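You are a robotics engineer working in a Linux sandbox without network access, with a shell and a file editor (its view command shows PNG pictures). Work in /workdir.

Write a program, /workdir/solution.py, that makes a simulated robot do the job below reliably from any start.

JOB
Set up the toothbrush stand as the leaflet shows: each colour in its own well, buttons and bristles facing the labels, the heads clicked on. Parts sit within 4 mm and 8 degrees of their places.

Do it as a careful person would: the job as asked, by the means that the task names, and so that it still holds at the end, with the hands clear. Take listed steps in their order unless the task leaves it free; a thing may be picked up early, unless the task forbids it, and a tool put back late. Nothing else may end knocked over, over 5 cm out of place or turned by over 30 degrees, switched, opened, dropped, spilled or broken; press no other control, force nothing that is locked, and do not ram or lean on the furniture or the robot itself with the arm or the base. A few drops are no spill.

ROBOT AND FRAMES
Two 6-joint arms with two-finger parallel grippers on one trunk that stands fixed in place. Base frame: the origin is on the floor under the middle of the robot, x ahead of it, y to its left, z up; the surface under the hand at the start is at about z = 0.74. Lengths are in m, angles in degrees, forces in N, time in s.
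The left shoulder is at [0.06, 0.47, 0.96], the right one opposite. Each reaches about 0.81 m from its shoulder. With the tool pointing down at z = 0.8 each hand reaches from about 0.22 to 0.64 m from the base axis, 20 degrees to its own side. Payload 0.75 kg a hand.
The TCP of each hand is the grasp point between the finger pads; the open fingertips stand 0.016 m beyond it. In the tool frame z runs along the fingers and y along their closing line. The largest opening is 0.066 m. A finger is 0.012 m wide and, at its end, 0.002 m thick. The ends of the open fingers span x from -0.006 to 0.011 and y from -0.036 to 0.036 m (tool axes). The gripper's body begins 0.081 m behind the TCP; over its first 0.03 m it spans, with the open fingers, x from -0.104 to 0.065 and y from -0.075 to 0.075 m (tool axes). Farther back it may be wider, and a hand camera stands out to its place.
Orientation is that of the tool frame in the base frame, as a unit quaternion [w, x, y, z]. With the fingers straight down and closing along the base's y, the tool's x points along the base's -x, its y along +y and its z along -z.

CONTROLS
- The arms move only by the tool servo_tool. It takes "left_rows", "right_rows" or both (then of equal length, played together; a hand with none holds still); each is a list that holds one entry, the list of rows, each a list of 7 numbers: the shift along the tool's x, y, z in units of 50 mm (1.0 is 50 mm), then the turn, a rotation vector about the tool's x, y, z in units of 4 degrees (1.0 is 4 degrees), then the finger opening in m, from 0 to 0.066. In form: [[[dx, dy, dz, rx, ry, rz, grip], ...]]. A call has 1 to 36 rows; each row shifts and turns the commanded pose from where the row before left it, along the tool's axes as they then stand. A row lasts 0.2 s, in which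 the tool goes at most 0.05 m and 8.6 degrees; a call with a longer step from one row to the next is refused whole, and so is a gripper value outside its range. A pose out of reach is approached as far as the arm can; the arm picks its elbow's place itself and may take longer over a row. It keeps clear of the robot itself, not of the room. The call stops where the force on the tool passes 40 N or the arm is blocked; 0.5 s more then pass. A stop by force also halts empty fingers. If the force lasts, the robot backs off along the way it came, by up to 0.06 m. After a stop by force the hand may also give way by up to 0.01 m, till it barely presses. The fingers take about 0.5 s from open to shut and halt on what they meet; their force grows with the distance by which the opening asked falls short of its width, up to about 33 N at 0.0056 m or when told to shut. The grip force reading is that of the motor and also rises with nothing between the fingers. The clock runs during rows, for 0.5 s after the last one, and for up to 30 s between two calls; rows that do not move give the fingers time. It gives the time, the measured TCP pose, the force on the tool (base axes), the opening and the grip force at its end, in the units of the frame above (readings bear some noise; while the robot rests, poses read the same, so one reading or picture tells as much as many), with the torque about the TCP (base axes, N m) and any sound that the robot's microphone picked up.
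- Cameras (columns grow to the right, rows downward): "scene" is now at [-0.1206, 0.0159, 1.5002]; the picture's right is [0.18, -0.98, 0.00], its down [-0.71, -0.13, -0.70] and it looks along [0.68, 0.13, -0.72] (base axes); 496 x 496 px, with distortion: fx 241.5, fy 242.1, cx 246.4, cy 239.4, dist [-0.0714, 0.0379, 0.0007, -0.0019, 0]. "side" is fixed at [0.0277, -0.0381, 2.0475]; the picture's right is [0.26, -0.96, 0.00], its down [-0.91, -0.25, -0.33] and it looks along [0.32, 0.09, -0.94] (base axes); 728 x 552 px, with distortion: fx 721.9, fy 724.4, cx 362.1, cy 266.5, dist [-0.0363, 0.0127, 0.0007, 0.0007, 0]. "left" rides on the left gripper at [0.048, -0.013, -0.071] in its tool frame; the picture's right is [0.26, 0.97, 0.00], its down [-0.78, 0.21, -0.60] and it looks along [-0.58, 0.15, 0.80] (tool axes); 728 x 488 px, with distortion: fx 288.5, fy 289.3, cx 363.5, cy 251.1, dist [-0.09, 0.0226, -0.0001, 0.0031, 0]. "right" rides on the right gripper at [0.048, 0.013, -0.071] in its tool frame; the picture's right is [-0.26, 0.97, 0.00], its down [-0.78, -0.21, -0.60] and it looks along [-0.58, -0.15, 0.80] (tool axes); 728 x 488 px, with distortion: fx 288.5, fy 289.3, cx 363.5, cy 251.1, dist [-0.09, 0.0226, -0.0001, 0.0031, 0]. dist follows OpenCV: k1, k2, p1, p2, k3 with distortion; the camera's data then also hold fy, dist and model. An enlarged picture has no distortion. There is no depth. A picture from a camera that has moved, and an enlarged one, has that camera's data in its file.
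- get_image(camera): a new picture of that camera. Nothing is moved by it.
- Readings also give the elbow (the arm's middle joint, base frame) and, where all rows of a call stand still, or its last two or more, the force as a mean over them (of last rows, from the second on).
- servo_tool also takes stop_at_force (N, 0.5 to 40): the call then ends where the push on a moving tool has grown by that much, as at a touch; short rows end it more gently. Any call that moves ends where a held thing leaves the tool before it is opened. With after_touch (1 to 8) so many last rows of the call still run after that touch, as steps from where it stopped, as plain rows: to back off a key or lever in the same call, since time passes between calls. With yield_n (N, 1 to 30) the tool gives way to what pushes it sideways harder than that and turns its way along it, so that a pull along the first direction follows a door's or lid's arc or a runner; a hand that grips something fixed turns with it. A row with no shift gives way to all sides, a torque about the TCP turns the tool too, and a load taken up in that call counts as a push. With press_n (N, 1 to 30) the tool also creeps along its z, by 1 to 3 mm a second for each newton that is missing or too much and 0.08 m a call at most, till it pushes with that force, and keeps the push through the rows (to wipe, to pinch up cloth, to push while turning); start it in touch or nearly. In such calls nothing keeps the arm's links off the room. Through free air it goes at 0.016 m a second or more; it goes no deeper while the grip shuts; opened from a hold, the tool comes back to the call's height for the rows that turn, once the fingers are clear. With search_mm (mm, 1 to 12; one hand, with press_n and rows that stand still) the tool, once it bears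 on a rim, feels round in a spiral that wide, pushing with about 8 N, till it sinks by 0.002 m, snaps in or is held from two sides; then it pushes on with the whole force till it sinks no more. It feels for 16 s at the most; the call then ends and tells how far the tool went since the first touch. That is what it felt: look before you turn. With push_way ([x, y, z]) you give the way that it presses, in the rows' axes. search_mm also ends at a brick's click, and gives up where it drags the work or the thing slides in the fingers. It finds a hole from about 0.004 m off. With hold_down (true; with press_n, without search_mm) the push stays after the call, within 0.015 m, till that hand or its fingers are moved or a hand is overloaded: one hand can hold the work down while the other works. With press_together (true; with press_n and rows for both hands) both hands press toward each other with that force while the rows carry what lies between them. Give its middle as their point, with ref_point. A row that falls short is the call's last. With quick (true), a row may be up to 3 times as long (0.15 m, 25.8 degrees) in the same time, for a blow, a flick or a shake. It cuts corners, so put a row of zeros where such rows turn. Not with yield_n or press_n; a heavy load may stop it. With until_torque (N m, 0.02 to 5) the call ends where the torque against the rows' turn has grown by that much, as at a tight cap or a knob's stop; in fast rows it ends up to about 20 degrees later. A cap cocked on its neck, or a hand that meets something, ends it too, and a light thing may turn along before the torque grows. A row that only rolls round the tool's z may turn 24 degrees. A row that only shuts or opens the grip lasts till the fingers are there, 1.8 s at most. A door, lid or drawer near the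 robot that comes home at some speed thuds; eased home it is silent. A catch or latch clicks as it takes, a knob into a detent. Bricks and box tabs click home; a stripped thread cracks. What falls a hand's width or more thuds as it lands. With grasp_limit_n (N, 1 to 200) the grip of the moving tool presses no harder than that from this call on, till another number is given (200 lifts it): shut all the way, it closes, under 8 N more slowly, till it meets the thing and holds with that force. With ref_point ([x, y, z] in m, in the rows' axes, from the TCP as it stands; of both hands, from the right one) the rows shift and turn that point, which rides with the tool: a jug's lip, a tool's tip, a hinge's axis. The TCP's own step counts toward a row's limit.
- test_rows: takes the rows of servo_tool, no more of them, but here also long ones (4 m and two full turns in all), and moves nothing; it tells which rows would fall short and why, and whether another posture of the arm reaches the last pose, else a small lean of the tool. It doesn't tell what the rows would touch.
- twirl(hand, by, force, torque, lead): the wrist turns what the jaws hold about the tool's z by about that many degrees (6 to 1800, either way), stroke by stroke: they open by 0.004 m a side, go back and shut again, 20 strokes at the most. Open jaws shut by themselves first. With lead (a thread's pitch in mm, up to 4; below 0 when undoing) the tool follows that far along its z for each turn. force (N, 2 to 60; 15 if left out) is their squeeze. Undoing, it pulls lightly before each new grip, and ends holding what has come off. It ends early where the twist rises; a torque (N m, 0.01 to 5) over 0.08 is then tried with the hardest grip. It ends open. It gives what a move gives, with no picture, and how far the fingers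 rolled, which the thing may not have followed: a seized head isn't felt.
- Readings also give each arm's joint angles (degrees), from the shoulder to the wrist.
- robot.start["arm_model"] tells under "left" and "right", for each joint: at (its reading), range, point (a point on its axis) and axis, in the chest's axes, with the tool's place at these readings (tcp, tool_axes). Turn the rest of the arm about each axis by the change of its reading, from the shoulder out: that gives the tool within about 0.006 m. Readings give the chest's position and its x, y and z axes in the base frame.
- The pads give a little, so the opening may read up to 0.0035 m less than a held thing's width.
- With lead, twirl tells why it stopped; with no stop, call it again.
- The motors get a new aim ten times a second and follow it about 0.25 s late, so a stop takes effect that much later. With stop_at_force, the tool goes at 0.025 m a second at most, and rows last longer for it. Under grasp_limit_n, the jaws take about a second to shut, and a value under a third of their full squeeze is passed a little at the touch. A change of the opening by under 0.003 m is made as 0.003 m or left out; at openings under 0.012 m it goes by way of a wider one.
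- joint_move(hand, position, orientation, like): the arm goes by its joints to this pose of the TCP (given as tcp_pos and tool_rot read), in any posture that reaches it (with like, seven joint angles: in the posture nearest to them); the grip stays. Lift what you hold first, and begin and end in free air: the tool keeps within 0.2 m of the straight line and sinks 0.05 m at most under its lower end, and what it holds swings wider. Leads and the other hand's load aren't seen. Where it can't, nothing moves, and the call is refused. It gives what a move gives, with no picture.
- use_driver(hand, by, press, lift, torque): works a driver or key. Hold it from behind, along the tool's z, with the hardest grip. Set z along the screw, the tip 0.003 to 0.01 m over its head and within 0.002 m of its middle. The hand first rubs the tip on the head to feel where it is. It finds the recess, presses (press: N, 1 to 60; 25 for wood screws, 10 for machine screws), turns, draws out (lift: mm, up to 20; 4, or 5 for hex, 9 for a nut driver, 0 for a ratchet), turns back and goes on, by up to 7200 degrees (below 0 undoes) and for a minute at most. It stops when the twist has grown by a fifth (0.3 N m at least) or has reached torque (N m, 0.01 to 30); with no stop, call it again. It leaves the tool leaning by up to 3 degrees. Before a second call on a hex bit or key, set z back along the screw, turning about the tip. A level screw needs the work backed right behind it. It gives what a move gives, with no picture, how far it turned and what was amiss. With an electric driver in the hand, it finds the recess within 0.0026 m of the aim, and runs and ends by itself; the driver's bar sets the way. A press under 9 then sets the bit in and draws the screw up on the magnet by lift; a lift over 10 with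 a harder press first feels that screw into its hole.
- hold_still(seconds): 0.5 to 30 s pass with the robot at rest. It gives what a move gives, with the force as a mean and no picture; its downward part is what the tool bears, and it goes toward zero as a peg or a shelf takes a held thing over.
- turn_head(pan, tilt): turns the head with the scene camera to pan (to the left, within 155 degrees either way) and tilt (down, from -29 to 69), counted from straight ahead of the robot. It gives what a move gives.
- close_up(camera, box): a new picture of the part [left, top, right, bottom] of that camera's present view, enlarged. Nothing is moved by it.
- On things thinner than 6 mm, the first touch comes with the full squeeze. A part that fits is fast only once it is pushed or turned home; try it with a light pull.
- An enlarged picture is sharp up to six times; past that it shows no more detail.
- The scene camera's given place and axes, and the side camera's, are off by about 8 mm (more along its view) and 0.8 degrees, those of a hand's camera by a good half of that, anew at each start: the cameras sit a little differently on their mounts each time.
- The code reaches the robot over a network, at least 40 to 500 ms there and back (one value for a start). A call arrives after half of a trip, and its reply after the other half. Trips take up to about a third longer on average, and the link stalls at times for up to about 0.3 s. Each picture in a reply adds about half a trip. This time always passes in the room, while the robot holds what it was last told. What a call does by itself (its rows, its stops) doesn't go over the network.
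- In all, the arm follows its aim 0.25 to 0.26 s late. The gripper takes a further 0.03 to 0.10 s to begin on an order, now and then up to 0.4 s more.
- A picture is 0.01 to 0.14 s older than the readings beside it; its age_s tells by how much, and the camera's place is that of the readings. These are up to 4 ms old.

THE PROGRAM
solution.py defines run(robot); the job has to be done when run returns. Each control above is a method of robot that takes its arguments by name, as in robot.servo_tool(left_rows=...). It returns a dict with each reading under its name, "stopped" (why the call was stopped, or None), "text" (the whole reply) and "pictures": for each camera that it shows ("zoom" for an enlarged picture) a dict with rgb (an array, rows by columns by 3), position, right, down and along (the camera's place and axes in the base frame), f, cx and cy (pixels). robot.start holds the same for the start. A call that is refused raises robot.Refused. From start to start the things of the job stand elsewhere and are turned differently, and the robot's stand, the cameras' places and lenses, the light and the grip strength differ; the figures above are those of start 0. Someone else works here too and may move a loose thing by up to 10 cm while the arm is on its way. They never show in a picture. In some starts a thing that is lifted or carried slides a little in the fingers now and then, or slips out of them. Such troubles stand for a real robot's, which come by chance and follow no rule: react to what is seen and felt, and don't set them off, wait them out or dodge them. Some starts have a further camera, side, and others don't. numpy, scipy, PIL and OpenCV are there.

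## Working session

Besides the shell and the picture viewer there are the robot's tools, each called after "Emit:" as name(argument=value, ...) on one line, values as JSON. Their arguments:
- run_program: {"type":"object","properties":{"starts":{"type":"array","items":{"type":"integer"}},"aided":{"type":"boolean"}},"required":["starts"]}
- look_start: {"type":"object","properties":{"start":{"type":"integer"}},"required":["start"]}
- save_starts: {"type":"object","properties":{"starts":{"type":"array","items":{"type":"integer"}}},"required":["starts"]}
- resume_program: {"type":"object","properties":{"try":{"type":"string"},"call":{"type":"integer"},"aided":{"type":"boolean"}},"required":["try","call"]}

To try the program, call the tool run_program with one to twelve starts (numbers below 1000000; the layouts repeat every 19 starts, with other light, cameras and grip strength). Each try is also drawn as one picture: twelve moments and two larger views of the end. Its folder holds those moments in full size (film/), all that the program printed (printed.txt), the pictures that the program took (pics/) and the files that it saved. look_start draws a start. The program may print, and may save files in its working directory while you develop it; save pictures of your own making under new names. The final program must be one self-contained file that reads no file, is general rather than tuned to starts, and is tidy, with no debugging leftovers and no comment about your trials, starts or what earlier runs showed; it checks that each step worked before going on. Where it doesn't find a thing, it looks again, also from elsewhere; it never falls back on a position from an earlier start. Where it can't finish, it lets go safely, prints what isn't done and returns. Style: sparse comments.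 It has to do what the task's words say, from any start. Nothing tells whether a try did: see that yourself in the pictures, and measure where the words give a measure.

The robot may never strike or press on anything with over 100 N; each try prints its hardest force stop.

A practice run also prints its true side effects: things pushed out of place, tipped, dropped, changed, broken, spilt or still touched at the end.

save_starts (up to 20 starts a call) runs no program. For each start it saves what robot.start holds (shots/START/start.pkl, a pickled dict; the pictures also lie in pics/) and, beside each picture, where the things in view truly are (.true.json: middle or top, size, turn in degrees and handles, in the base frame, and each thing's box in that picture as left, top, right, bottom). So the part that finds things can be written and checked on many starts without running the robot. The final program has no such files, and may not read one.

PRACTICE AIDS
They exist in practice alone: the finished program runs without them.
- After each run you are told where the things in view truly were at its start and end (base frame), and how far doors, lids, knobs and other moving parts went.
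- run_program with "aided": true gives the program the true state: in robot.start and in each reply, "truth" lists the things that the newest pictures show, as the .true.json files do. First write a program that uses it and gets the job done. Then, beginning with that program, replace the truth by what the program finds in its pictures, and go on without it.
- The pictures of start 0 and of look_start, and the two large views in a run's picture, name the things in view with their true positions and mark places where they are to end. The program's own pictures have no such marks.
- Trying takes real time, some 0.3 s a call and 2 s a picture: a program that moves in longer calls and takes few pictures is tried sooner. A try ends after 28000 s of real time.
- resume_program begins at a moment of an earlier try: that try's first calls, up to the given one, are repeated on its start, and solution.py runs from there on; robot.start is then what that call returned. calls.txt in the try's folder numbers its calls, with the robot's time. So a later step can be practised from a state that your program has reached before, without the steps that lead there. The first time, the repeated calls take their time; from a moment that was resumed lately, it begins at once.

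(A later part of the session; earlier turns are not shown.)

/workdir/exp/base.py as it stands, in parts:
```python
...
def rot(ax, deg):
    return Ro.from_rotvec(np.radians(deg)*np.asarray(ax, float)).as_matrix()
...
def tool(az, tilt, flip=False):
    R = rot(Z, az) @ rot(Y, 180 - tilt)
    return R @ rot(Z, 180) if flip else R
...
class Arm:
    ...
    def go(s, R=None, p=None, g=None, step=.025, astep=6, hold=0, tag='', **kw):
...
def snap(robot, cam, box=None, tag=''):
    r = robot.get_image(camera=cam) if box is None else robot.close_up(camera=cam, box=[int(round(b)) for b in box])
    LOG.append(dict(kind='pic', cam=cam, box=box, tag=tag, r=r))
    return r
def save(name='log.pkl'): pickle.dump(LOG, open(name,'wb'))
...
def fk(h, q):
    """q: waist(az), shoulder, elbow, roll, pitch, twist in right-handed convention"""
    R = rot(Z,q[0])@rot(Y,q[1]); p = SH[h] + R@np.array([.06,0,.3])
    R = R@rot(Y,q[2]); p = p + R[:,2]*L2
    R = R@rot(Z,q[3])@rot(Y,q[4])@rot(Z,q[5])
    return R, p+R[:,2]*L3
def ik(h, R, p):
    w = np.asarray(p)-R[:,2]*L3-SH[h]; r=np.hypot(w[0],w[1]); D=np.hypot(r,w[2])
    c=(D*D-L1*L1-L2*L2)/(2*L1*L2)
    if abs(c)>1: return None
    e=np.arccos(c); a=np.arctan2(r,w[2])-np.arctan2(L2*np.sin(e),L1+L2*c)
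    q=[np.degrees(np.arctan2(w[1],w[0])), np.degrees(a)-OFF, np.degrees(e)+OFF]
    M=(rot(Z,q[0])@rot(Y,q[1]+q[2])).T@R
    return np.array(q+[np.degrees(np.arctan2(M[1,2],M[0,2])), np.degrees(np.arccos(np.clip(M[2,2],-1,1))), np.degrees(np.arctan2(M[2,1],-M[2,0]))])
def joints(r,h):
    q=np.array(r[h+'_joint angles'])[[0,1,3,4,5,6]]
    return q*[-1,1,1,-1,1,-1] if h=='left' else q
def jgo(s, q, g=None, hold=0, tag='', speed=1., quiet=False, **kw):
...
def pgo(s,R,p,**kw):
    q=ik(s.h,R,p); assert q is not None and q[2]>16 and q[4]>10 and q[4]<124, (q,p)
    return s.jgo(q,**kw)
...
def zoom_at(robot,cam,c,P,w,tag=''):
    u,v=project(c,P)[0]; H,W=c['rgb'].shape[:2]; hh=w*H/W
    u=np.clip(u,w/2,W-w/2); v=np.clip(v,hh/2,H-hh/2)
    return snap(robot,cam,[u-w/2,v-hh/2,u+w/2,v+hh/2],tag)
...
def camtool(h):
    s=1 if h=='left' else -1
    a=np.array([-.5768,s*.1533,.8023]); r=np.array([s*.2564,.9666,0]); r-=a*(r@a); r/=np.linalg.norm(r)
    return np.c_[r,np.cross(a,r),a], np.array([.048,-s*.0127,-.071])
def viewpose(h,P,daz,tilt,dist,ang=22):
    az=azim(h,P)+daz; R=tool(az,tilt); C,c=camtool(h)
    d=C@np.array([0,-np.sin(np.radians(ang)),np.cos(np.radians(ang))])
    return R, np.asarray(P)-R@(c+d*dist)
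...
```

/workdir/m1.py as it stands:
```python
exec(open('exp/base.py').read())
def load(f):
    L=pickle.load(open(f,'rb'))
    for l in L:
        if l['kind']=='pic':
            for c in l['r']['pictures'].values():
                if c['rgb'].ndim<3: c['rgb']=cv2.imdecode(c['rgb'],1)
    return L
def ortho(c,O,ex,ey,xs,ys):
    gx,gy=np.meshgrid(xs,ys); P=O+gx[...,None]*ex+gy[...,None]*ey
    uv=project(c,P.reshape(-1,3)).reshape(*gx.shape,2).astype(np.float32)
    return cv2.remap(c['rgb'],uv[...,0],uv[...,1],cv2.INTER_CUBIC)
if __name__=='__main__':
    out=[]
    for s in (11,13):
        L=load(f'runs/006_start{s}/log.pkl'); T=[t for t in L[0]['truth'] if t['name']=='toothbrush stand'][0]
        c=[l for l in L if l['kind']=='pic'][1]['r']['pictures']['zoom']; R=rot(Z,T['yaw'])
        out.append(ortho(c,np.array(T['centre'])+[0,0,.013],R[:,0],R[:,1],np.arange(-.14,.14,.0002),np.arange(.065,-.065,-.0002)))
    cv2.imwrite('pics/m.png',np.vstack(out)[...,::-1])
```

View /workdir/pics/m.png

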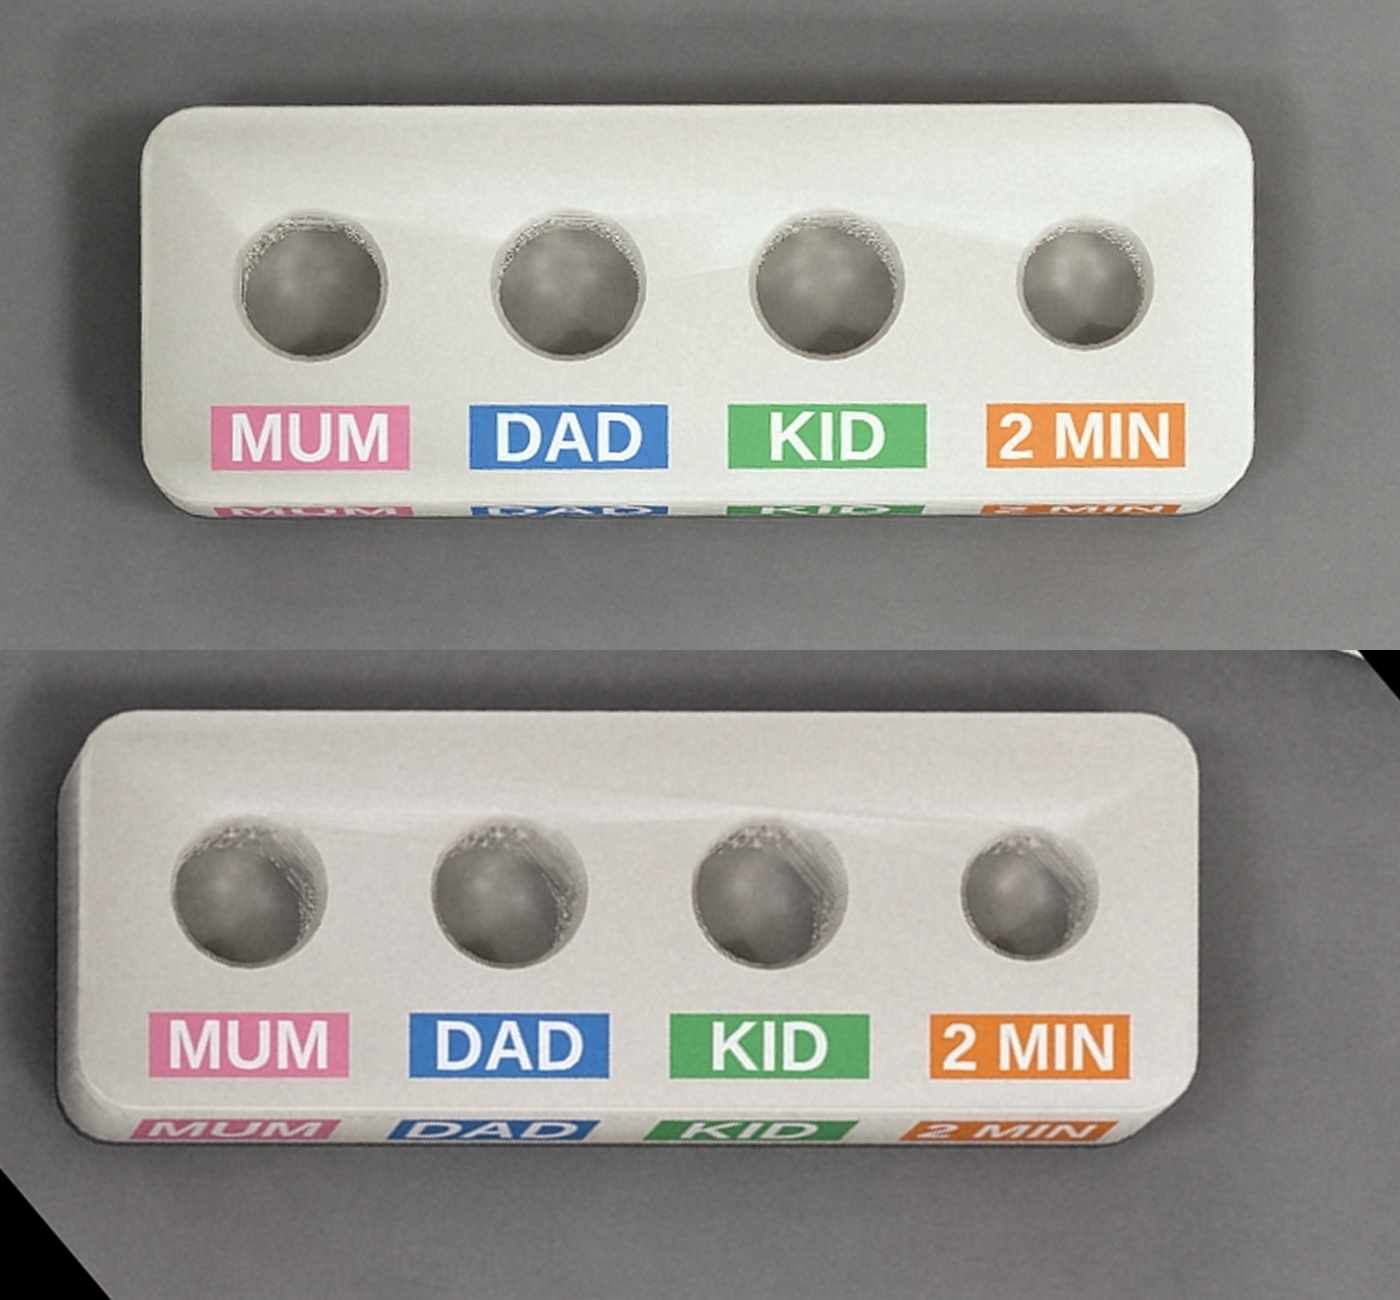

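```bash
cd /workdir; cat > exp/vis.py <<'EOF'
from scipy.ndimage import gaussian_filter1d, maximum_filter1d
def se3(R=None,p=(0,0,0)):
    T=np.eye(4); T[:3,3]=p
    if R is not None: T[:3,:3]=R
    return T
def inv(T): return se3(T[:3,:3].T,-T[:3,:3].T@T[:3,3])
def exp6(d): return se3(cv2.Rodrigues(np.asarray(d[3:],float))[0],d[:3])
def log6(T): return np.r_[T[:3,3],Ro.from_matrix(T[:3,:3]).as_rotvec()]
def app(T,P): return np.asarray(P)@T[:3,:3].T+T[:3,3]
def camT(c):
    U,_,V=np.linalg.svd(np.c_[c['right'],c['down'],c['along']]); return se3(U@V,c['position'])
class View:
    def __init__(s,c):
        s.rgb=c['rgb']; s.f,s.c=c['f'],np.array([c['cx'],c['cy']]); s.T=camT(c)
        im=cv2.GaussianBlur(s.rgb.astype(np.float32),(0,0),.8); s.img=im
        s.h,s.w=im.shape[:2]
    def uv(s,P): return P[...,:2]/np.maximum(P[...,2:],1e-3)*s.f+s.c
    def at(s,uv):
        uv=uv.astype(np.float32); sh=uv.shape[:-1]; uv=uv.reshape(sh[0],-1,2)
        return cv2.remap(s.img,uv[...,0],uv[...,1],cv2.INTER_LINEAR,borderMode=cv2.BORDER_REPLICATE).reshape(*sh,3)
def seg(a,b,n,out,tag,m=.08):
    t=np.linspace(m,1-m,n)[:,None]; a,b=np.array(a,float),np.array(b,float)
    return [(a+(b-a)*t,np.tile(b-a,(n,1)),np.tile(out,(n,1)),np.full(n,tag))]
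SP=dict(lw=.020,l0=-.0335,l1=-.0205,wy=.004,wr=.0156,tr=.0138,hx=.112,hy=.040,fil=.002,f0=.006,f1=.021,fy=-.0402,lz=.0261)
WX=[-.078,-.026,.026,.078]
def stand_edges(eye,sp=SP):
    E=[]; z=sp['lz']; w=sp['lw']
    for x in WX:
        E+=seg([x-w,sp['l0'],z],[x+w,sp['l0'],z],8,-Y,0)+seg([x-w,sp['l1'],z],[x+w,sp['l1'],z],8,Y,1)
        for s in (-1,1): E+=seg([x+s*w,sp['l0'],z],[x+s*w,sp['l1'],z],4,s*X,2,.2)
        r=sp['wr'] if x<.07 else sp['tr']; a=np.arctan2(eye[1]-sp['wy'],eye[0]-x)+np.radians(np.linspace(-70,70,11))
        n=np.c_[np.cos(a),np.sin(a),0*a]; E+=[(n*r+[x,sp['wy'],.026],np.cross(Z,n),n,np.full(11,3))]
    f=sp['fil']
    for o,h,l,n in ((X,sp['hx'],.026,8),(-X,sp['hx'],.026,8),(Y,sp['hy'],.098,24),(-Y,sp['hy'],.098,24)):
        t=np.cross(Z,o); c=o*(h-f)+Z*(.026-f); v=eye-c; v-=t*(v@t); D=np.linalg.norm(v); v/=D
        if v@o<-.05:
            m=np.cross(t,v); m*=np.sign(m@o); m=m*np.sqrt(1-(f/D)**2)+v*f/D
            E+=seg(c+m*f-t*l,c+m*f+t*l,n,-m,4 if abs(o[0]) else 5,0)
    return [np.concatenate(a) for a in zip(*E)]
def measure(v,T,P,Tn,O,L):
    Pc=app(T,P); R=T[:3,:3]; u=v.uv(Pc); t=v.uv(Pc+1e-4*Tn@R.T/np.linalg.norm(Tn,axis=1)[:,None])-u
    t/=np.linalg.norm(t,axis=1)[:,None]+1e-12; n=t[:,::-1]*[1,-1]
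    n*=np.sign(((v.uv(Pc+1e-4*O@R.T)-u)*n).sum(1))[:,None]
    g=np.c_[n,-(n*Pc[:,:2]).sum(1)/Pc[:,2]]*(v.f/Pc[:,2:])@R
    J=np.c_[g,np.cross(P,g)]
    s=np.arange(-L-1,L+2)
    pr=v.at(u[:,None,None]+n[:,None,None]*s[:,None,None]+t[:,None,None]*np.array([-2,0,2])[:,None]).mean(2)
    return u,n,J,pr
def fit(v,model,T,cov,mask=None,draw=None,rng=np.random.default_rng(0)):
    T0=T.copy(); Pi=np.linalg.inv(cov); C=cov
    for it in range(6):
        P,Tn,O,tag=model(inv(T)[:3,3])
        u,n,J,_=measure(v,T,P,Tn,O,1)
        sd=np.sqrt(np.einsum('ij,jk,ik->i',J,C,J)); L=int(np.clip(3*np.median(sd)+4,5,150))
        u,n,J,pr=measure(v,T,P,Tn,O,L)
        ok=(u>3).all(1)&(u<[v.w-4,v.h-4]).all(1)
        if ok.sum()<10: return None
        u,n,J,pr,tag=u[ok],n[ok],J[ok],pr[ok],tag[ok]
        lg=np.log(pr+25); d=(lg[:,2:]-lg[:,:-2])
        chroma=lg.max(2)-lg.min(2)
        e=np.where((tag<3)[:,None],chroma[:,:-2]-chroma[:,2:],d.mean(2)); e=np.maximum(e,0)
        x0=log6(inv(T0)@T); idx=np.arange(len(u))
        if it<3:
            sc=np.minimum(e/.1,1); mu=np.zeros(6); S=C
            for k in range(4):
                D=rng.multivariate_normal(mu,S,1500); wd=max(1,np.median(np.sqrt(np.einsum('ij,jk,ik->i',J,S,J)))*.3)
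                sm=gaussian_filter1d(maximum_filter1d(sc,int(wd)*2+1,axis=1),wd*.7,axis=1)
                s=sm[idx,np.clip(np.round(D@J.T).astype(int)+L,0,2*L)].sum(1)-.5*np.einsum('ij,jk,ik->i',D+x0,Pi,D+x0)
                b=D[np.argsort(-s)[:40]]; mu=b[:10].mean(0); S=np.cov(b.T)*1.2+S*.01
            T=T@exp6(mu); C=S+C*.05
        else:
            k=np.clip((e*np.exp(-.5*(np.arange(-L,L+1)/3.)**2)).argmax(1),1,2*L-1)
            a,b,c=e[idx,k-1],e[idx,k],e[idx,k+1]; good=(b>=a)&(b>=c)&(b>.04)
            r=k-L+np.clip(.5*(a-c)/np.minimum(a-2*b+c,-1e-6),-1,1); dx=np.zeros(6)
            for s in (2,1.2,.7,.5):
                w=good/(1+((r-J@dx)/s)**2)**2/.5**2; H=J.T@(J*w[:,None])
                dx=np.linalg.solve(H+Pi,J.T@(w*r)-Pi@x0)
            T=T@exp6(dx); res=r-J@dx; inl=good&(abs(res)<1.2); C=np.linalg.inv(H+Pi)
    if draw is not None:
        for p,i in zip(u+n*(J@dx)[:,None],inl): cv2.circle(draw,tuple((p*8).astype(int)),12,(0,255,0) if i else (255,0,0),-1,cv2.LINE_AA,3)
    return dict(T=T,H=H,q=inl.mean(),n=inl.sum(),res=res[inl],tag=tag[inl],J=J[inl],scale=np.linalg.norm(J[inl,:3],axis=1))
EOF
cat > m2.py <<'EOF'
import sys
from m1 import *
exec(open('exp/vis.py').read())
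out={}
for s in (0,11,13):
    L=load(f'runs/006_start{s}/log.pkl'); T=[t for t in L[0]['truth'] if t['name']=='toothbrush stand'][0]
    W=se3(rot(Z,T['yaw']),np.array(T['centre'])-[0,0,.013]); ims=[]; rec=[]
    for i,l in enumerate(L):
        if l['kind']=='pic' and l['tag']=='cal':
            v=View(l['r']['pictures']['zoom']); T0=inv(v.T)@W
            Ad=np.array([log6(inv(T0)@exp6(e*1e-6)@T0)/1e-6 for e in np.eye(6)]).T
            cov=Ad@np.diag([.008]*3+[.04]*3)**2@Ad.T; im=v.rgb.copy(); t0=time.time()
            f=fit(v,stand_edges,T0,cov,draw=im); ims.append(cv2.resize(im,(400,268),interpolation=cv2.INTER_AREA))
            if f is None: continue
            Tc=W@inv(f['T']); m=L[i-1]
            if s==0: print(m['h'],f['n'],round(f['q'],2),round(f['res'].std(),2),np.round((Tc[:3,3]-v.T[:3,3])*1e3,1),np.round(np.degrees(log6(inv(v.T)@Tc)[3:]),1),np.round(np.degrees(np.sqrt(np.diag(np.linalg.inv(f['H']+np.eye(6)))[3:])),2))
            rec.append(dict(h=m['h'],q=joints(m['r'],m['h']),qc=m['q'],Tr=v.T,f=f,W=W,r=m['r']))
    out[s]=rec
    if s==0: cv2.imwrite('pics/m.png',np.vstack([np.hstack(ims[i:i+5]) for i in range(0,20,5)])[...,::-1])
    for t in range(6):
        r=np.concatenate([x['f']['res'][x['f']['tag']==t]/x['f']['scale'][x['f']['tag']==t] for x in rec if x['f']['q']>.6]); print(t,len(r),round(np.median(r)*1e3,3),round(r.std()*1e3,3))
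pickle.dump(out,open('cal.pkl','wb'))
EOF
time python3 m2.py
```

```text
left 172 0.88 0.38 [  8.7  -2.3 -11.1] [0.4 0.9 2.4] [0.27 0.1  0.03]
left 133 0.74 0.37 [ -1.6  -2.3 -14.2] [-3.9 -0.   1. ] [0.22 0.16 0.05]
left 143 0.83 0.37 [11.9 -3.1 -6.1] [-1.6  0.3  1.5] [0.39 0.2  0.05]
left 148 0.86 0.4 [  6.7  -3.6 -11.4] [1.5 0.8 1.9] [0.27 0.24 0.07]
left 129 0.72 0.38 [ -1.7  -3.3 -13.6] [-3.7  0.7  0.6] [0.23 0.17 0.05]
left 176 0.9 0.35 [ 7.4 -4.1 -9.6] [ 0.1 -0.4  3.1] [0.21 0.08 0.03]
left 157 0.91 0.39 [ 5.7 -4.5 -6.2] [ 2.1 -0.2  2.7] [0.2  0.17 0.05]
left 155 0.9 0.4 [12.8 -2.9 -3.8] [-0.5 -0.5  2. ] [0.24 0.12 0.04]
left 129 0.8 0.36 [  2.7  -3.7 -10.5] [0.2 1.2 2.6] [0.45 0.17 0.05]
left 154 0.86 0.39 [ 2.3 -3.5 -8.5] [-3.4 -2.7  0.2] [0.1  0.11 0.08]
left 107 0.69 0.34 [  4.   -3.5 -10.9] [-1.8  1.5  1.7] [0.56 0.21 0.04]
left 150 0.87 0.39 [10.3 -3.3 -5.5] [-0.  -0.8  2.8] [0.2  0.07 0.03]
left 126 0.73 0.41 [ 5.3 -9.1 -4.5] [2.  0.9 2.2] [0.46 0.21 0.05]
left 123 0.74 0.37 [  5.   -4.4 -11.2] [-0.5  1.8  2. ] [0.51 0.17 0.03]
left 130 0.78 0.39 [  1.7  -3.8 -12.2] [-2.9  0.5  2.3] [0.24 0.13 0.04]
left 152 0.88 0.37 [13.3 -0.9 -8.4] [-1.   1.2  1.2] [0.42 0.18 0.04]
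left 142 0.83 0.42 [ 6.5 -6.5 -7.9] [ 2.8 -0.1  1.9] [0.21 0.21 0.09]
left 152 0.84 0.41 [  0.6  -3.1 -12.1] [-4.  -1.4  0.6] [0.14 0.13 0.05]
left 172 0.88 0.38 [ 9.6 -2.9 -9.2] [-0.3 -0.2  2.6] [0.29 0.1  0.03]
left 130 0.78 0.36 [14.4 -0.  -8.3] [-0.6  0.4  0.9] [0.53 0.2  0.03]
left 141 0.86 0.39 [12.  -2.6 -4.9] [-0.9 -0.7  2.1] [0.27 0.14 0.04]
left 144 0.84 0.44 [ 5.6 -4.8 -8.8] [1.3 0.1 2.6] [0.29 0.21 0.07]
left 106 0.82 0.42 [  6.9  -2.2 -12.1] [-0.5 -0.5  2.6] [0.33 0.15 0.06]
left 127 0.78 0.39 [  6.8  -1.9 -12.5] [-1.3  1.   2. ] [0.53 0.16 0.04]
left 151 0.88 0.36 [10.3 -2.5 -8.9] [-0.8  0.9  2.3] [0.34 0.12 0.03]
left 125 0.8 0.46 [10.9 -6.1 -6.6] [1.4 0.3 2.1] [0.4  0.31 0.08]
left 145 0.84 0.37 [ 7.4 -3.5 -6.2] [2.2 0.5 2.4] [0.23 0.2  0.05]
left 177 0.9 0.37 [  6.2  -2.7 -10.4] [1.2 0.2 2.7] [0.22 0.08 0.03]
left 177 0.9 0.37 [  8.7  -2.3 -10.6] [-0.6  0.5  2.6] [0.31 0.1  0.03]
left 141 0.82 0.42 [ 6.6 -5.3 -5.5] [1.8 0.6 2.4] [0.32 0.23 0.05]
left 139 0.77 0.38 [  1.4  -3.2 -12.3] [-3.5 -0.3  1.5] [0.23 0.15 0.05]
left 152 0.88 0.38 [ 7.1 -5.9 -0.8] [-2.1 -2.3  1.4] [0.17 0.12 0.07]
left 162 0.94 0.41 [ 0.9 -6.5 -6.6] [ 3.9 -0.9  1.4] [0.15 0.15 0.1 ]
left 154 0.85 0.42 [ 8.3 -2.4 -9.9] [-0.1 -0.5  2.6] [0.3  0.1  0.03]
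left 129 0.75 0.36 [  3.6  -5.  -10.6] [-0.4  2.1  1.8] [0.4  0.17 0.03]
left 157 0.87 0.39 [ 2.2 -3.8 -9.4] [-3.4 -2.6  0.8] [0.1  0.1  0.07]
left 83 0.75 0.46 [16.8 -0.8 -5.2] [-0.7 -0.1  0.8] [0.56 0.4  0.09]
left 134 0.81 0.4 [16.1 -1.1 -5.7] [-0.4 -0.3  1.3] [0.41 0.19 0.04]
left 156 0.91 0.39 [ 4.8 -5.2 -5.2] [ 2.8 -0.4  2.5] [0.18 0.16 0.06]
left 158 0.92 0.4 [ 2.7 -5.2 -5.4] [ 3.5 -0.5  1.8] [0.18 0.16 0.07]
right 150 0.87 0.38 [3.5 8.1 3. ] [-0.   1.8 -2.6] [0.22 0.19 0.08]
right 152 0.88 0.41 [4.5 6.9 1.9] [ 0.   2.  -2.9] [0.19 0.21 0.09]
right 161 0.94 0.42 [ 4.8  8.5 10.2] [ 0.9  1.9 -2.2] [0.2  0.12 0.06]
right 144 0.84 0.39 [ 9.3 11.4  6.7] [ 1.5  2.4 -1.9] [0.33 0.18 0.04]
right 148 0.86 0.39 [ 9.2 11.   4.3] [ 0.8  2.3 -1.8] [0.34 0.14 0.03]
right 138 0.8 0.42 [4.1 6.5 1.3] [-0.2  1.9 -2.8] [0.17 0.2  0.08]
right 158 0.88 0.39 [3.9 5.  0.1] [-0.5  2.  -2.8] [0.12 0.16 0.08]
right 153 0.89 0.36 [2.2 6.9 5.6] [ 0.5  2.  -2.3] [0.23 0.11 0.05]
right 143 0.83 0.36 [ 6.6 10.4  4.8] [ 0.5  2.3 -2. ] [0.38 0.19 0.05]
right 167 0.93 0.43 [ 4.   3.1 -0.6] [-0.6  2.2 -2.7] [0.15 0.16 0.07]
right 161 0.94 0.29 [-0.5  5.8  4. ] [ 0.4  2.  -2.5] [0.17 0.08 0.06]
right 140 0.81 0.35 [ 8.3 10.4  3.6] [ 0.8  2.6 -2. ] [0.4  0.19 0.04]
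right 144 0.84 0.43 [5.8 9.4 5.8] [ 0.9  2.4 -2. ] [0.38 0.15 0.04]
right 151 0.88 0.41 [2.3 6.4 2.7] [ 0.4  2.2 -2.2] [0.24 0.08 0.03]
0 1537 -0.093 0.142
1 1522 -0.186 0.185
2 1300 -0.226 0.215
3 1569 -0.089 0.256
4 485 -0.044 0.195
5 1435 -0.027 0.171
0 1578 -0.058 0.155
1 1392 -0.214 0.195
2 1128 -0.168 0.246
3 1583 -0.112 0.26
4 497 -0.034 0.149
5 1285 -0.022 0.137
0 1442 -0.074 0.155
1 1381 -0.246 0.188
2 1208 -0.229 0.225
3 1638 -0.054 0.238
4 444 -0.042 0.18
5 1267 -0.026 0.077
real	0m12.633s
user	0m23.173s
sys	0m0.240s
```

View /workdir/pics/m.png

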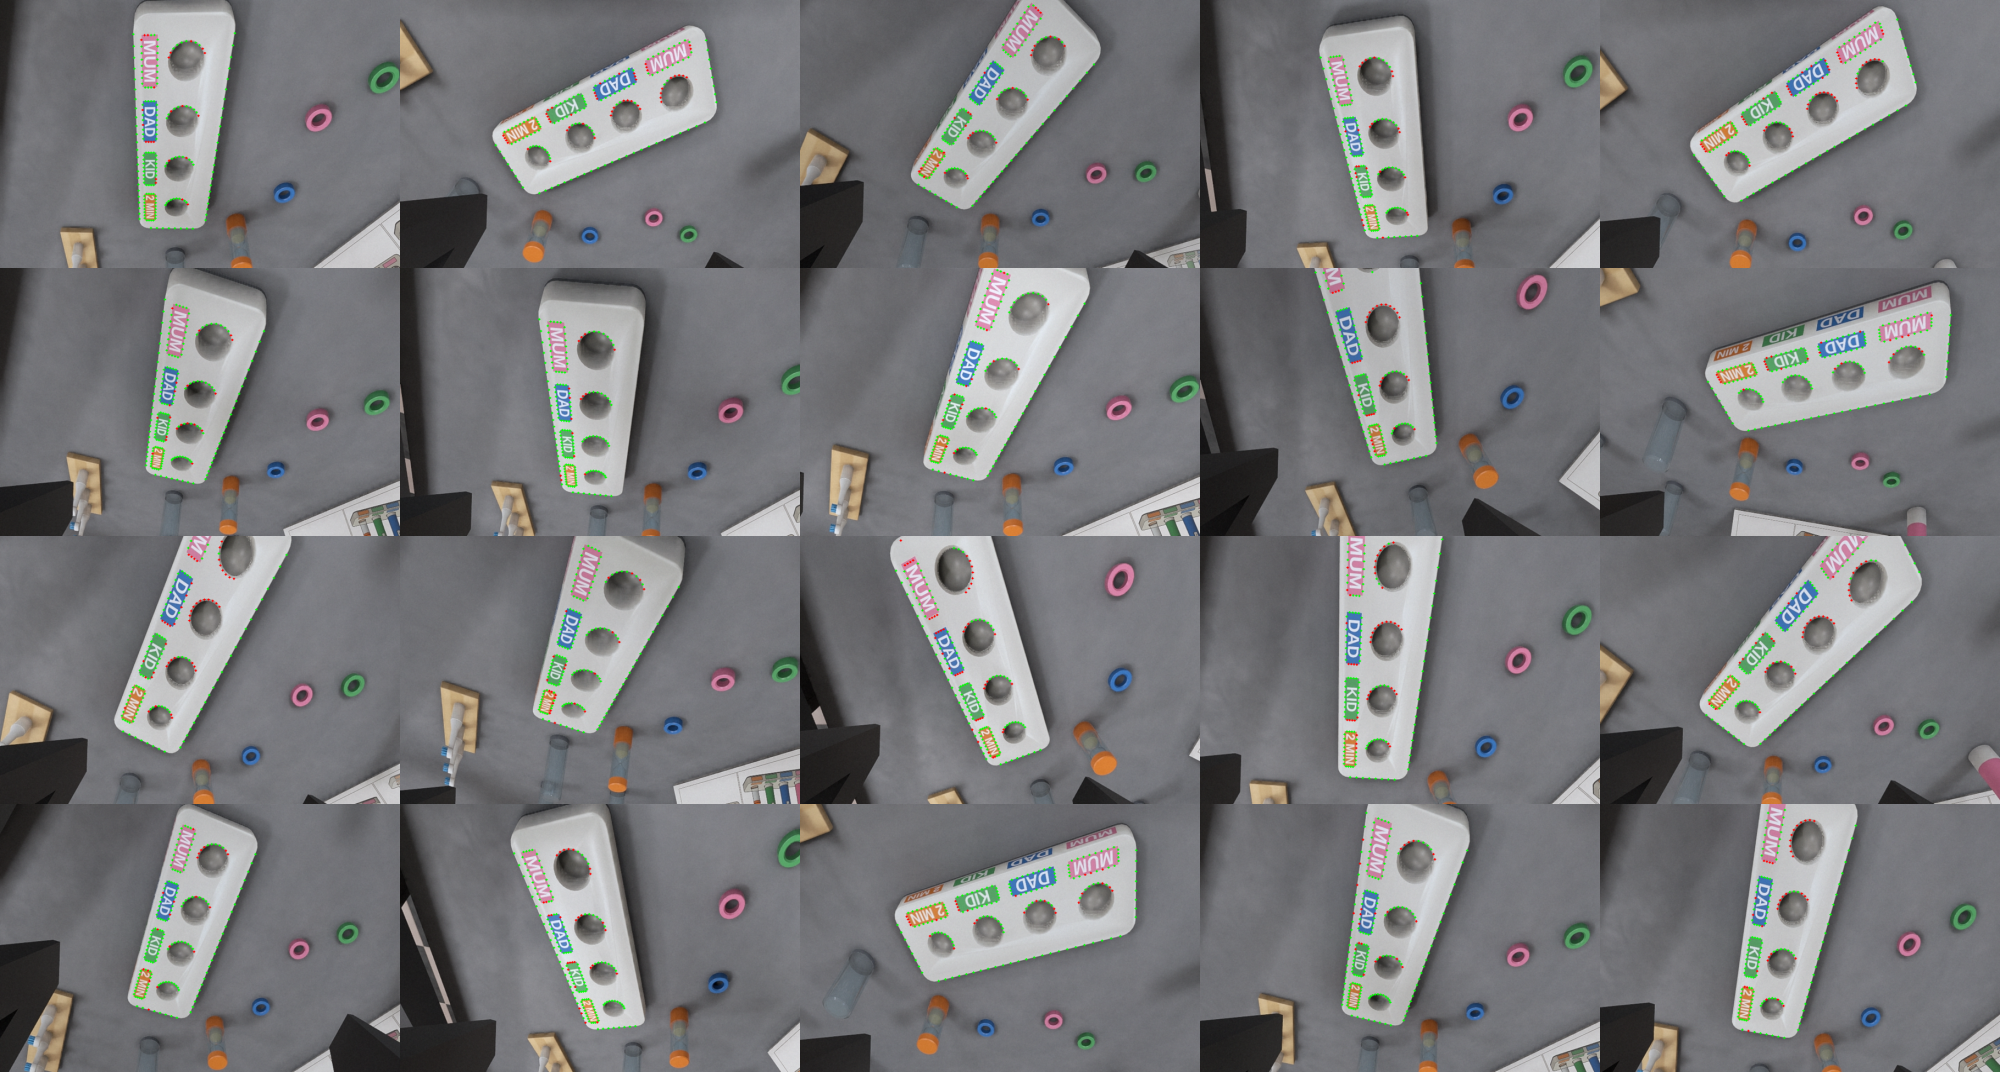

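```bash
cd /workdir; python3 - <<'EOF'
s=open('exp/vis.py').read()
s=s.replace("""        lg=np.log(pr+25); d=(lg[:,2:]-lg[:,:-2])
        chroma=lg.max(2)-lg.min(2)
""","""        lg=pr/150; d=(lg[:,2:]-lg[:,:-2])
        chroma=-lg.min(2)
""")
open('exp/vis.py','w').write(s)
EOF
cat > m2b.py <<'EOF'
from m1 import *
exec(open('exp/vis.py').read())
cal=pickle.load(open('cal.pkl','rb'))
keys=['lw','l0','l1','wy','wr','tr','fil','lz','hy']
A=np.zeros((len(keys),)*2); b=np.zeros(len(keys))
for s in cal:
    L=load(f'runs/006_start{s}/log.pkl'); V=[l for l in L if l['kind']=='pic' and l['tag']=='cal']
    if len(V)!=len(cal[s]): continue
    for l,x in zip(V,cal[s]):
        if x['f']['q']<.6: continue
        v=View(l['r']['pictures']['zoom']); T=x['f']['T']; eye=inv(T)[:3,3]
        P,Tn,O,tag=stand_edges(eye); Lw=4
        u,n,J,pr=measure(v,T,P,Tn,O,Lw); lg=pr/150; d=lg[:,2:]-lg[:,:-2]; ch=-lg.min(2)
        e=np.maximum(np.where((tag<3)[:,None],ch[:,:-2]-ch[:,2:],d.mean(2)),0); idx=np.arange(len(u))
        k=np.clip(e.argmax(1),1,2*Lw-1); a,bb,c=e[idx,k-1],e[idx,k],e[idx,k+1]; good=(bb>=a)&(bb>=c)&(bb>.04)&(u>3).all(1)&(u<[v.w-4,v.h-4]).all(1)
        r=k-Lw+np.clip(.5*(a-c)/np.minimum(a-2*bb+c,-1e-6),-1,1)
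        G=np.array([((stand_edges(eye,{**SP,kk:SP[kk]+1e-5})[0]-P)*J[:,:3]).sum(1)/1e-5 for kk in keys]).T
        w=good/(1+(r/1.)**2)**2
        H=J.T@(J*w[:,None]); B=J.T@(G*w[:,None]); Hi=np.linalg.inv(H)
        A+=G.T@(G*w[:,None])-B.T@Hi@B; b+=G.T@(w*r)-B.T@Hi@J.T@(w*r)
A+=np.eye(len(keys))/.001**2
d=np.linalg.solve(A,b); print({k:round((SP[k]+x)*1e3,2) for k,x in zip(keys,d)}, np.sqrt(np.diag(np.linalg.inv(A)))*1e3)
EOF
python3 m2.py | tail -18; python3 m2b.py
```

```text
0 1664 -0.038 0.045
1 1665 -0.05 0.073
2 1641 -0.079 0.072
3 1773 -0.095 0.211
4 484 -0.072 0.113
5 1414 -0.008 0.115
0 1688 -0.025 0.064
1 1617 -0.071 0.094
2 1534 -0.112 0.128
3 1752 -0.136 0.221
4 546 -0.046 0.124
5 1291 -0.008 0.095
0 1458 -0.04 0.054
1 1448 -0.062 0.082
2 1414 -0.092 0.078
3 1679 -0.055 0.21
4 418 -0.077 0.104
5 1231 -0.019 0.065
{'lw': np.float64(19.89), 'l0': np.float64(-33.44), 'l1': np.float64(-20.53), 'wy': np.float64(3.88), 'wr': np.float64(15.06), 'tr': np.float64(13.27), 'fil': np.float64(0.49), 'lz': np.float64(26.48), 'hy': np.float64(40.0)} [0.009  0.029  0.0256 0.0374 0.0254 0.031  0.0884 0.0497 0.0286]
```

```bash
cd /workdir; sed -i 's/^SP=.*/SP=dict(lw=.0199,l0=-.03344,l1=-.02055,wy=.004,wr=.0153,tr=.0135,hx=.112,hy=.040,fil=.001,lz=.0264)/' exp/vis.py; python3 m2.py | tail -6; python3 m2b.py
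cat > m3.py <<'EOF'
from m1 import *
exec(open('exp/vis.py').read())
from scipy.optimize import least_squares
np.set_printoptions(precision=2)
cal=pickle.load(open('cal.pkl','rb'))
def grav(q):
    R=rot(Y,q[1]); e=R@np.array([.06,0,.3]); R2=R@rot(Y,q[2]); w=e+R2[:,2]*.3; R3=R2@rot(Z,q[3]); R4=R3@rot(Y,q[4]); R5=R4@rot(Z,q[5])
    ms=[(.79,R@np.array([.02,0,.2]),1),(.32,e+R2[:,2]*.1,2),(.41,e+R2[:,2]*.25,3),(.11,w+R4[:,2]*.05,4),(.6,w+R5@np.array([-.015,0,.11]),5)]
    ax=[Z,Y,Y,R2[:,2],R3[:,1],R4[:,2]]; pt=[0*Z,0*Z,e,w,w,w]
    return np.array([sum(ax[j]@np.cross(c-pt[j],-Z*9.81*m) for m,c,k in ms if k>=j) for j in range(6)])
def run(s,h,terms):
    rec=[x for x in cal[s] if x['h']==h and x['f']['q']>.6]
    C,c=camtool(h); TC=se3(C,c)
    for x in rec:
        x['qq']=ik(h,*[(x['Tr']@inv(TC))[:3,k] for k in (slice(0,3),3)]); x['g']=grav(x['qq']); x['Tt']=x['W']@inv(x['f']['T'])
    def feats(x):
        F=[np.eye(6)*3]
        if 'g' in terms: F.append(np.diag(x['g']/[1,5,3,.5,.7,.1])[:,1:]*2)
        if 's' in terms: F.append(np.diag(np.tanh(x['g']/[1,.3,.2,.03,.05,.02]))[:,1:])
        if 'b' in terms: F.append(np.diag(np.sign(x['qc']-x['qp'])))
        if 'q' in terms: F.append(np.diag((x['qq']-[-40,0,100,0,50,0])/50)*1.5)
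        return np.hstack(F)
    prev=np.zeros(6)
    for x in [x for x in cal[s] if x['h']==h]: x['qp']=prev; prev=x['qc']
    Fs=[feats(x) for x in rec]; n=Fs[0].shape[1]
    def errs(p):
        W=rec[0]['W']@exp6(np.r_[p[0:2]*.0004,0,0,0,p[2]*.005]); Cm=TC@exp6(p[3:9]*np.r_[[.003]*3,[.006]*3])
        return [log6(inv(x['f']['T'])@inv(se3(*fk(h,x['qq']+F@p[9:]))@Cm)@W) for x,F in zip(rec,Fs)]
    Ws=[np.linalg.cholesky(np.linalg.inv(np.linalg.inv(x['f']['H']+np.eye(6))*2+np.diag([.0005]*3+[.001]*3)**2)).T for x in rec]
    def res(p): return np.r_[np.concatenate([w@e for w,e in zip(Ws,errs(p))]),p]
    o=least_squares(res,np.zeros(9+n),loss='soft_l1',f_scale=2); E=np.array(errs(o.x)); p=o.x
    print(s,h,terms,len(rec),'rms mm',E[:,:3].std(0)*1e3,'deg',np.degrees(E[:,3:].std(0)),'cost',round(o.cost))
    print('     cam',p[3:6]*3,np.degrees(p[6:9]*.006),'off',p[9:15]*3,'rest',p[15:])
    return rec,E
if __name__=='__main__':
    for s in cal:
        for t in ('','g','gs','gb','gq'): run(s,'left',t)
EOF
python3 m3.py
```

```text
0 1458 -0.007 0.051
1 1459 -0.005 0.067
2 1450 -0.024 0.042
3 1775 -0.026 0.174
4 435 -0.026 0.053
5 1239 -0.008 0.034
{'lw': np.float64(19.88), 'l0': np.float64(-33.45), 'l1': np.float64(-20.55), 'wy': np.float64(3.89), 'wr': np.float64(14.98), 'tr': np.float64(13.19), 'fil': np.float64(0.28), 'lz': np.float64(26.61), 'hy': np.float64(39.99)} [0.0085 0.0272 0.0239 0.0337 0.0225 0.028  0.0809 0.0459 0.0274]
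0 left  40 rms mm [0.54 0.43 0.42] deg [0.23 0.09 0.07] cost 78
     cam [ 1.51 -2.36  6.69] [-0.13 -0.18 -0.16] off [-1.5   0.29  0.14  3.46 -1.28 -0.45] rest []
0 left g 40 rms mm [0.5  0.43 0.39] deg [0.23 0.09 0.06] cost 73
     cam [ 1.59 -2.44  6.68] [-0.13 -0.18 -0.17] off [-1.49  0.21  1.33  3.46 -1.34 -0.44] rest [ 0.02 -0.48 -0.    0.12 -0.69]
0 left gs 40 rms mm [0.5  0.4  0.37] deg [0.21 0.09 0.06] cost 69
     cam [ 1.71 -2.57  6.41] [-0.14 -0.19 -0.17] off [-1.5  -0.49  1.    3.47 -1.35 -0.43] rest [ 0.   -0.4   0.02  0.06 -0.15  0.75  0.11 -0.04  0.05 -0.38]
0 left gb 40 rms mm [0.47 0.4  0.38] deg [0.23 0.08 0.05] cost 63
     cam [ 1.59 -2.62  6.79] [-0.13 -0.18 -0.16] off [-1.5   0.25  1.23  3.47 -1.3  -0.44] rest [ 0.   -0.46 -0.01  0.09 -0.48 -0.02 -0.03 -0.03 -0.03 -0.02 -0.05]
0 left gq 40 rms mm [0.45 0.37 0.39] deg [0.22 0.08 0.06] cost 61
     cam [ 1.53 -2.75  6.04] [-0.17 -0.18 -0.16] off [-1.54  0.15  1.27  3.47 -1.26 -0.44] rest [ 0.09 -0.49 -0.12  0.09 -0.43 -0.11 -0.33 -0.21 -0.24 -0.18 -0.05]
11 left  40 rms mm [0.27 0.27 0.28] deg [0.16 0.12 0.05] cost 57
     cam [4.14 1.44 5.05] [ 0.07 -0.34 -0.28] off [-0.21  0.01  0.07  1.19  0.87  0.9 ] rest []
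11 left g 40 rms mm [0.26 0.29 0.29] deg [0.14 0.11 0.05] cost 53
     cam [3.95 1.22 5.33] [ 0.04 -0.33 -0.27] off [-0.13  0.25  0.36  1.18  0.91  0.93] rest [-0.08 -0.2   0.01  0.02 -0.26]
11 left gs 40 rms mm [0.26 0.29 0.28] deg [0.14 0.11 0.05] cost 53
     cam [4.01 1.16 5.2 ] [ 0.04 -0.33 -0.27] off [-0.15  0.26  0.32  1.18  0.91  0.93] rest [-0.08 -0.19  0.02 -0.01 -0.07 -0.01  0.04 -0.02  0.02 -0.17]
11 left gb 40 rms mm [0.26 0.28 0.3 ] deg [0.14 0.1  0.05] cost 52
     cam [3.94 1.16 5.41] [ 0.05 -0.32 -0.27] off [-0.11  0.32  0.28  1.17  0.93  0.95] rest [-0.1  -0.18 -0.    0.   -0.21 -0.02  0.   -0.01 -0.02 -0.01 -0.03]
11 left gq 40 rms mm [0.25 0.31 0.27] deg [0.14 0.1  0.05] cost 46
     cam [3.86 0.6  5.87] [ 0.06 -0.31 -0.26] off [-0.08  0.47 -0.26  1.17  1.1   0.93] rest [-0.14 -0.05 -0.1  -0.01 -0.32 -0.07  0.03 -0.03 -0.22 -0.06 -0.07]
13 left  32 rms mm [0.87 0.68 0.46] deg [0.2  0.07 0.06] cost 142
     cam [0.42 4.26 6.37] [-0.26 -0.12 -0.07] off [ 1.42  0.37  0.08 -0.32  3.71  1.86] rest []
13 left g 32 rms mm [0.69 0.63 0.48] deg [0.18 0.07 0.05] cost 125
     cam [0.25 4.03 6.16] [-0.13 -0.11 -0.05] off [ 1.38  0.77  1.61 -0.3   3.71  1.76] rest [-0.11 -0.73 -0.13 -0.05  0.74]
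13 left gs 32 rms mm [0.69 0.62 0.48] deg [0.18 0.07 0.05] cost 124
     cam [0.26 3.98 6.2 ] [-0.12 -0.11 -0.06] off [ 1.38  0.7   1.45 -0.29  3.73  1.76] rest [-0.11 -0.74 -0.12 -0.03  0.18  0.08  0.16 -0.01 -0.02  0.45]
13 left gb 32 rms mm [0.65 0.6  0.49] deg [0.18 0.08 0.05] cost 116
     cam [0.09 3.96 6.46] [-0.07 -0.1  -0.05] off [ 1.33  0.97  1.14 -0.3   3.76  1.74] rest [-0.14 -0.62 -0.16 -0.08  0.48 -0.03  0.01  0.   -0.03 -0.02 -0.08]
13 left gq 32 rms mm [0.66 0.51 0.48] deg [0.2  0.15 0.07] cost 88
     cam [-0.09  4.28  6.47] [ 0.12 -0.04 -0.  ] off [ 1.06  2.26 -1.37 -0.3   3.74  1.72] rest [-0.39 -0.01 -0.18 -0.08 -0.13 -0.42  0.28  0.14  0.02  0.08 -0.22]
```

```bash
cd /workdir
cat > exp/e5.py <<'EOF'
def jm(A,q):
    R,p=fk(A.h,q); x=Ro.from_matrix(R).as_quat(); like=np.array(q)*([-1,1,1,-1,1,-1] if A.h=='left' else 1)
    r=A.robot.joint_move(hand=A.h,position=list(map(float,p)),orientation=[float(x[3]),*map(float,x[:3])],like=[float(v) for v in np.insert(like,2,0)])
    A.R,A.p=R,p; print('jm',r['time_s'],np.round(joints(r,A.h)-q,2),[l for l in r['text'].split('\n') if not l.startswith(('left_','right_','chest','head'))])
def run(robot):
    L, Rr = Arm(robot,'left'), Arm(robot,'right')
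    L.go(p=L.p+[0,0,.05]); park={'left':ik('left',tool(10,60),[.42,.53,1.12]),'right':ik('right',tool(-10,60),[.42,-.53,1.12])}
    for A in (L,Rr):
        jm(A,park[A.h]); A.jgo(park[A.h]+3); A.jgo(park[A.h]); A.jgo(park[A.h]-3); A.jgo(park[A.h])
        A.jgo(park[A.h]+[0,0,-25,0,0,0])
        for g in (.066,.05,.035,.02,.008,.066):
            A.go(g=g,hold=4,tag='fing'); snap(robot,A.h,[2,2,726,486],tag='fing'); 
            snap(robot,A.h,[190,90,540,330],tag='tips')
    L.pgo(tool(0,60),[.45,.15,1.10])
    for daz,tl,d in ((20,80,.4),(28,60,.35)):
        R,p=viewpose('right',[.38,.15,1.13],daz,tl,d,22); print(p); Rr.pgo(R,p)
        c=snap(robot,'right')['pictures']['right']; zoom_at(robot,'right',c,[.38,.15,1.13],300,'grip')
    save()
EOF
cat exp/base.py exp/e5.py > solution.py; python3 - <<'EOF'
exec(open('/workdir/exp/base.py').read())
for daz,tl,d in ((20,80,.4),(28,60,.35)):
    R,p=viewpose('right',[.38,.15,1.13],daz,tl,d,22); print(p,ik('right',R,p))
print(ik('left',tool(0,60),[.45,.15,1.10]),ik('left',tool(10,60),[.42,.53,1.12]))
EOF
```

```text
[ 0.3261 -0.1655  1.1359] [  24.4013  -15.0297  123.4336   89.9053   56.9168 -105.5298]
[ 0.373  -0.1006  1.2313] [ 31.9423   4.0741  71.2125  51.0894  72.0947 -60.3473]
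[-55.8511   6.0412  93.9734  60.3579  55.5504 -81.2253] [  8.9781 -31.7335 126.8701   2.1037  24.8821  -2.4196]
```

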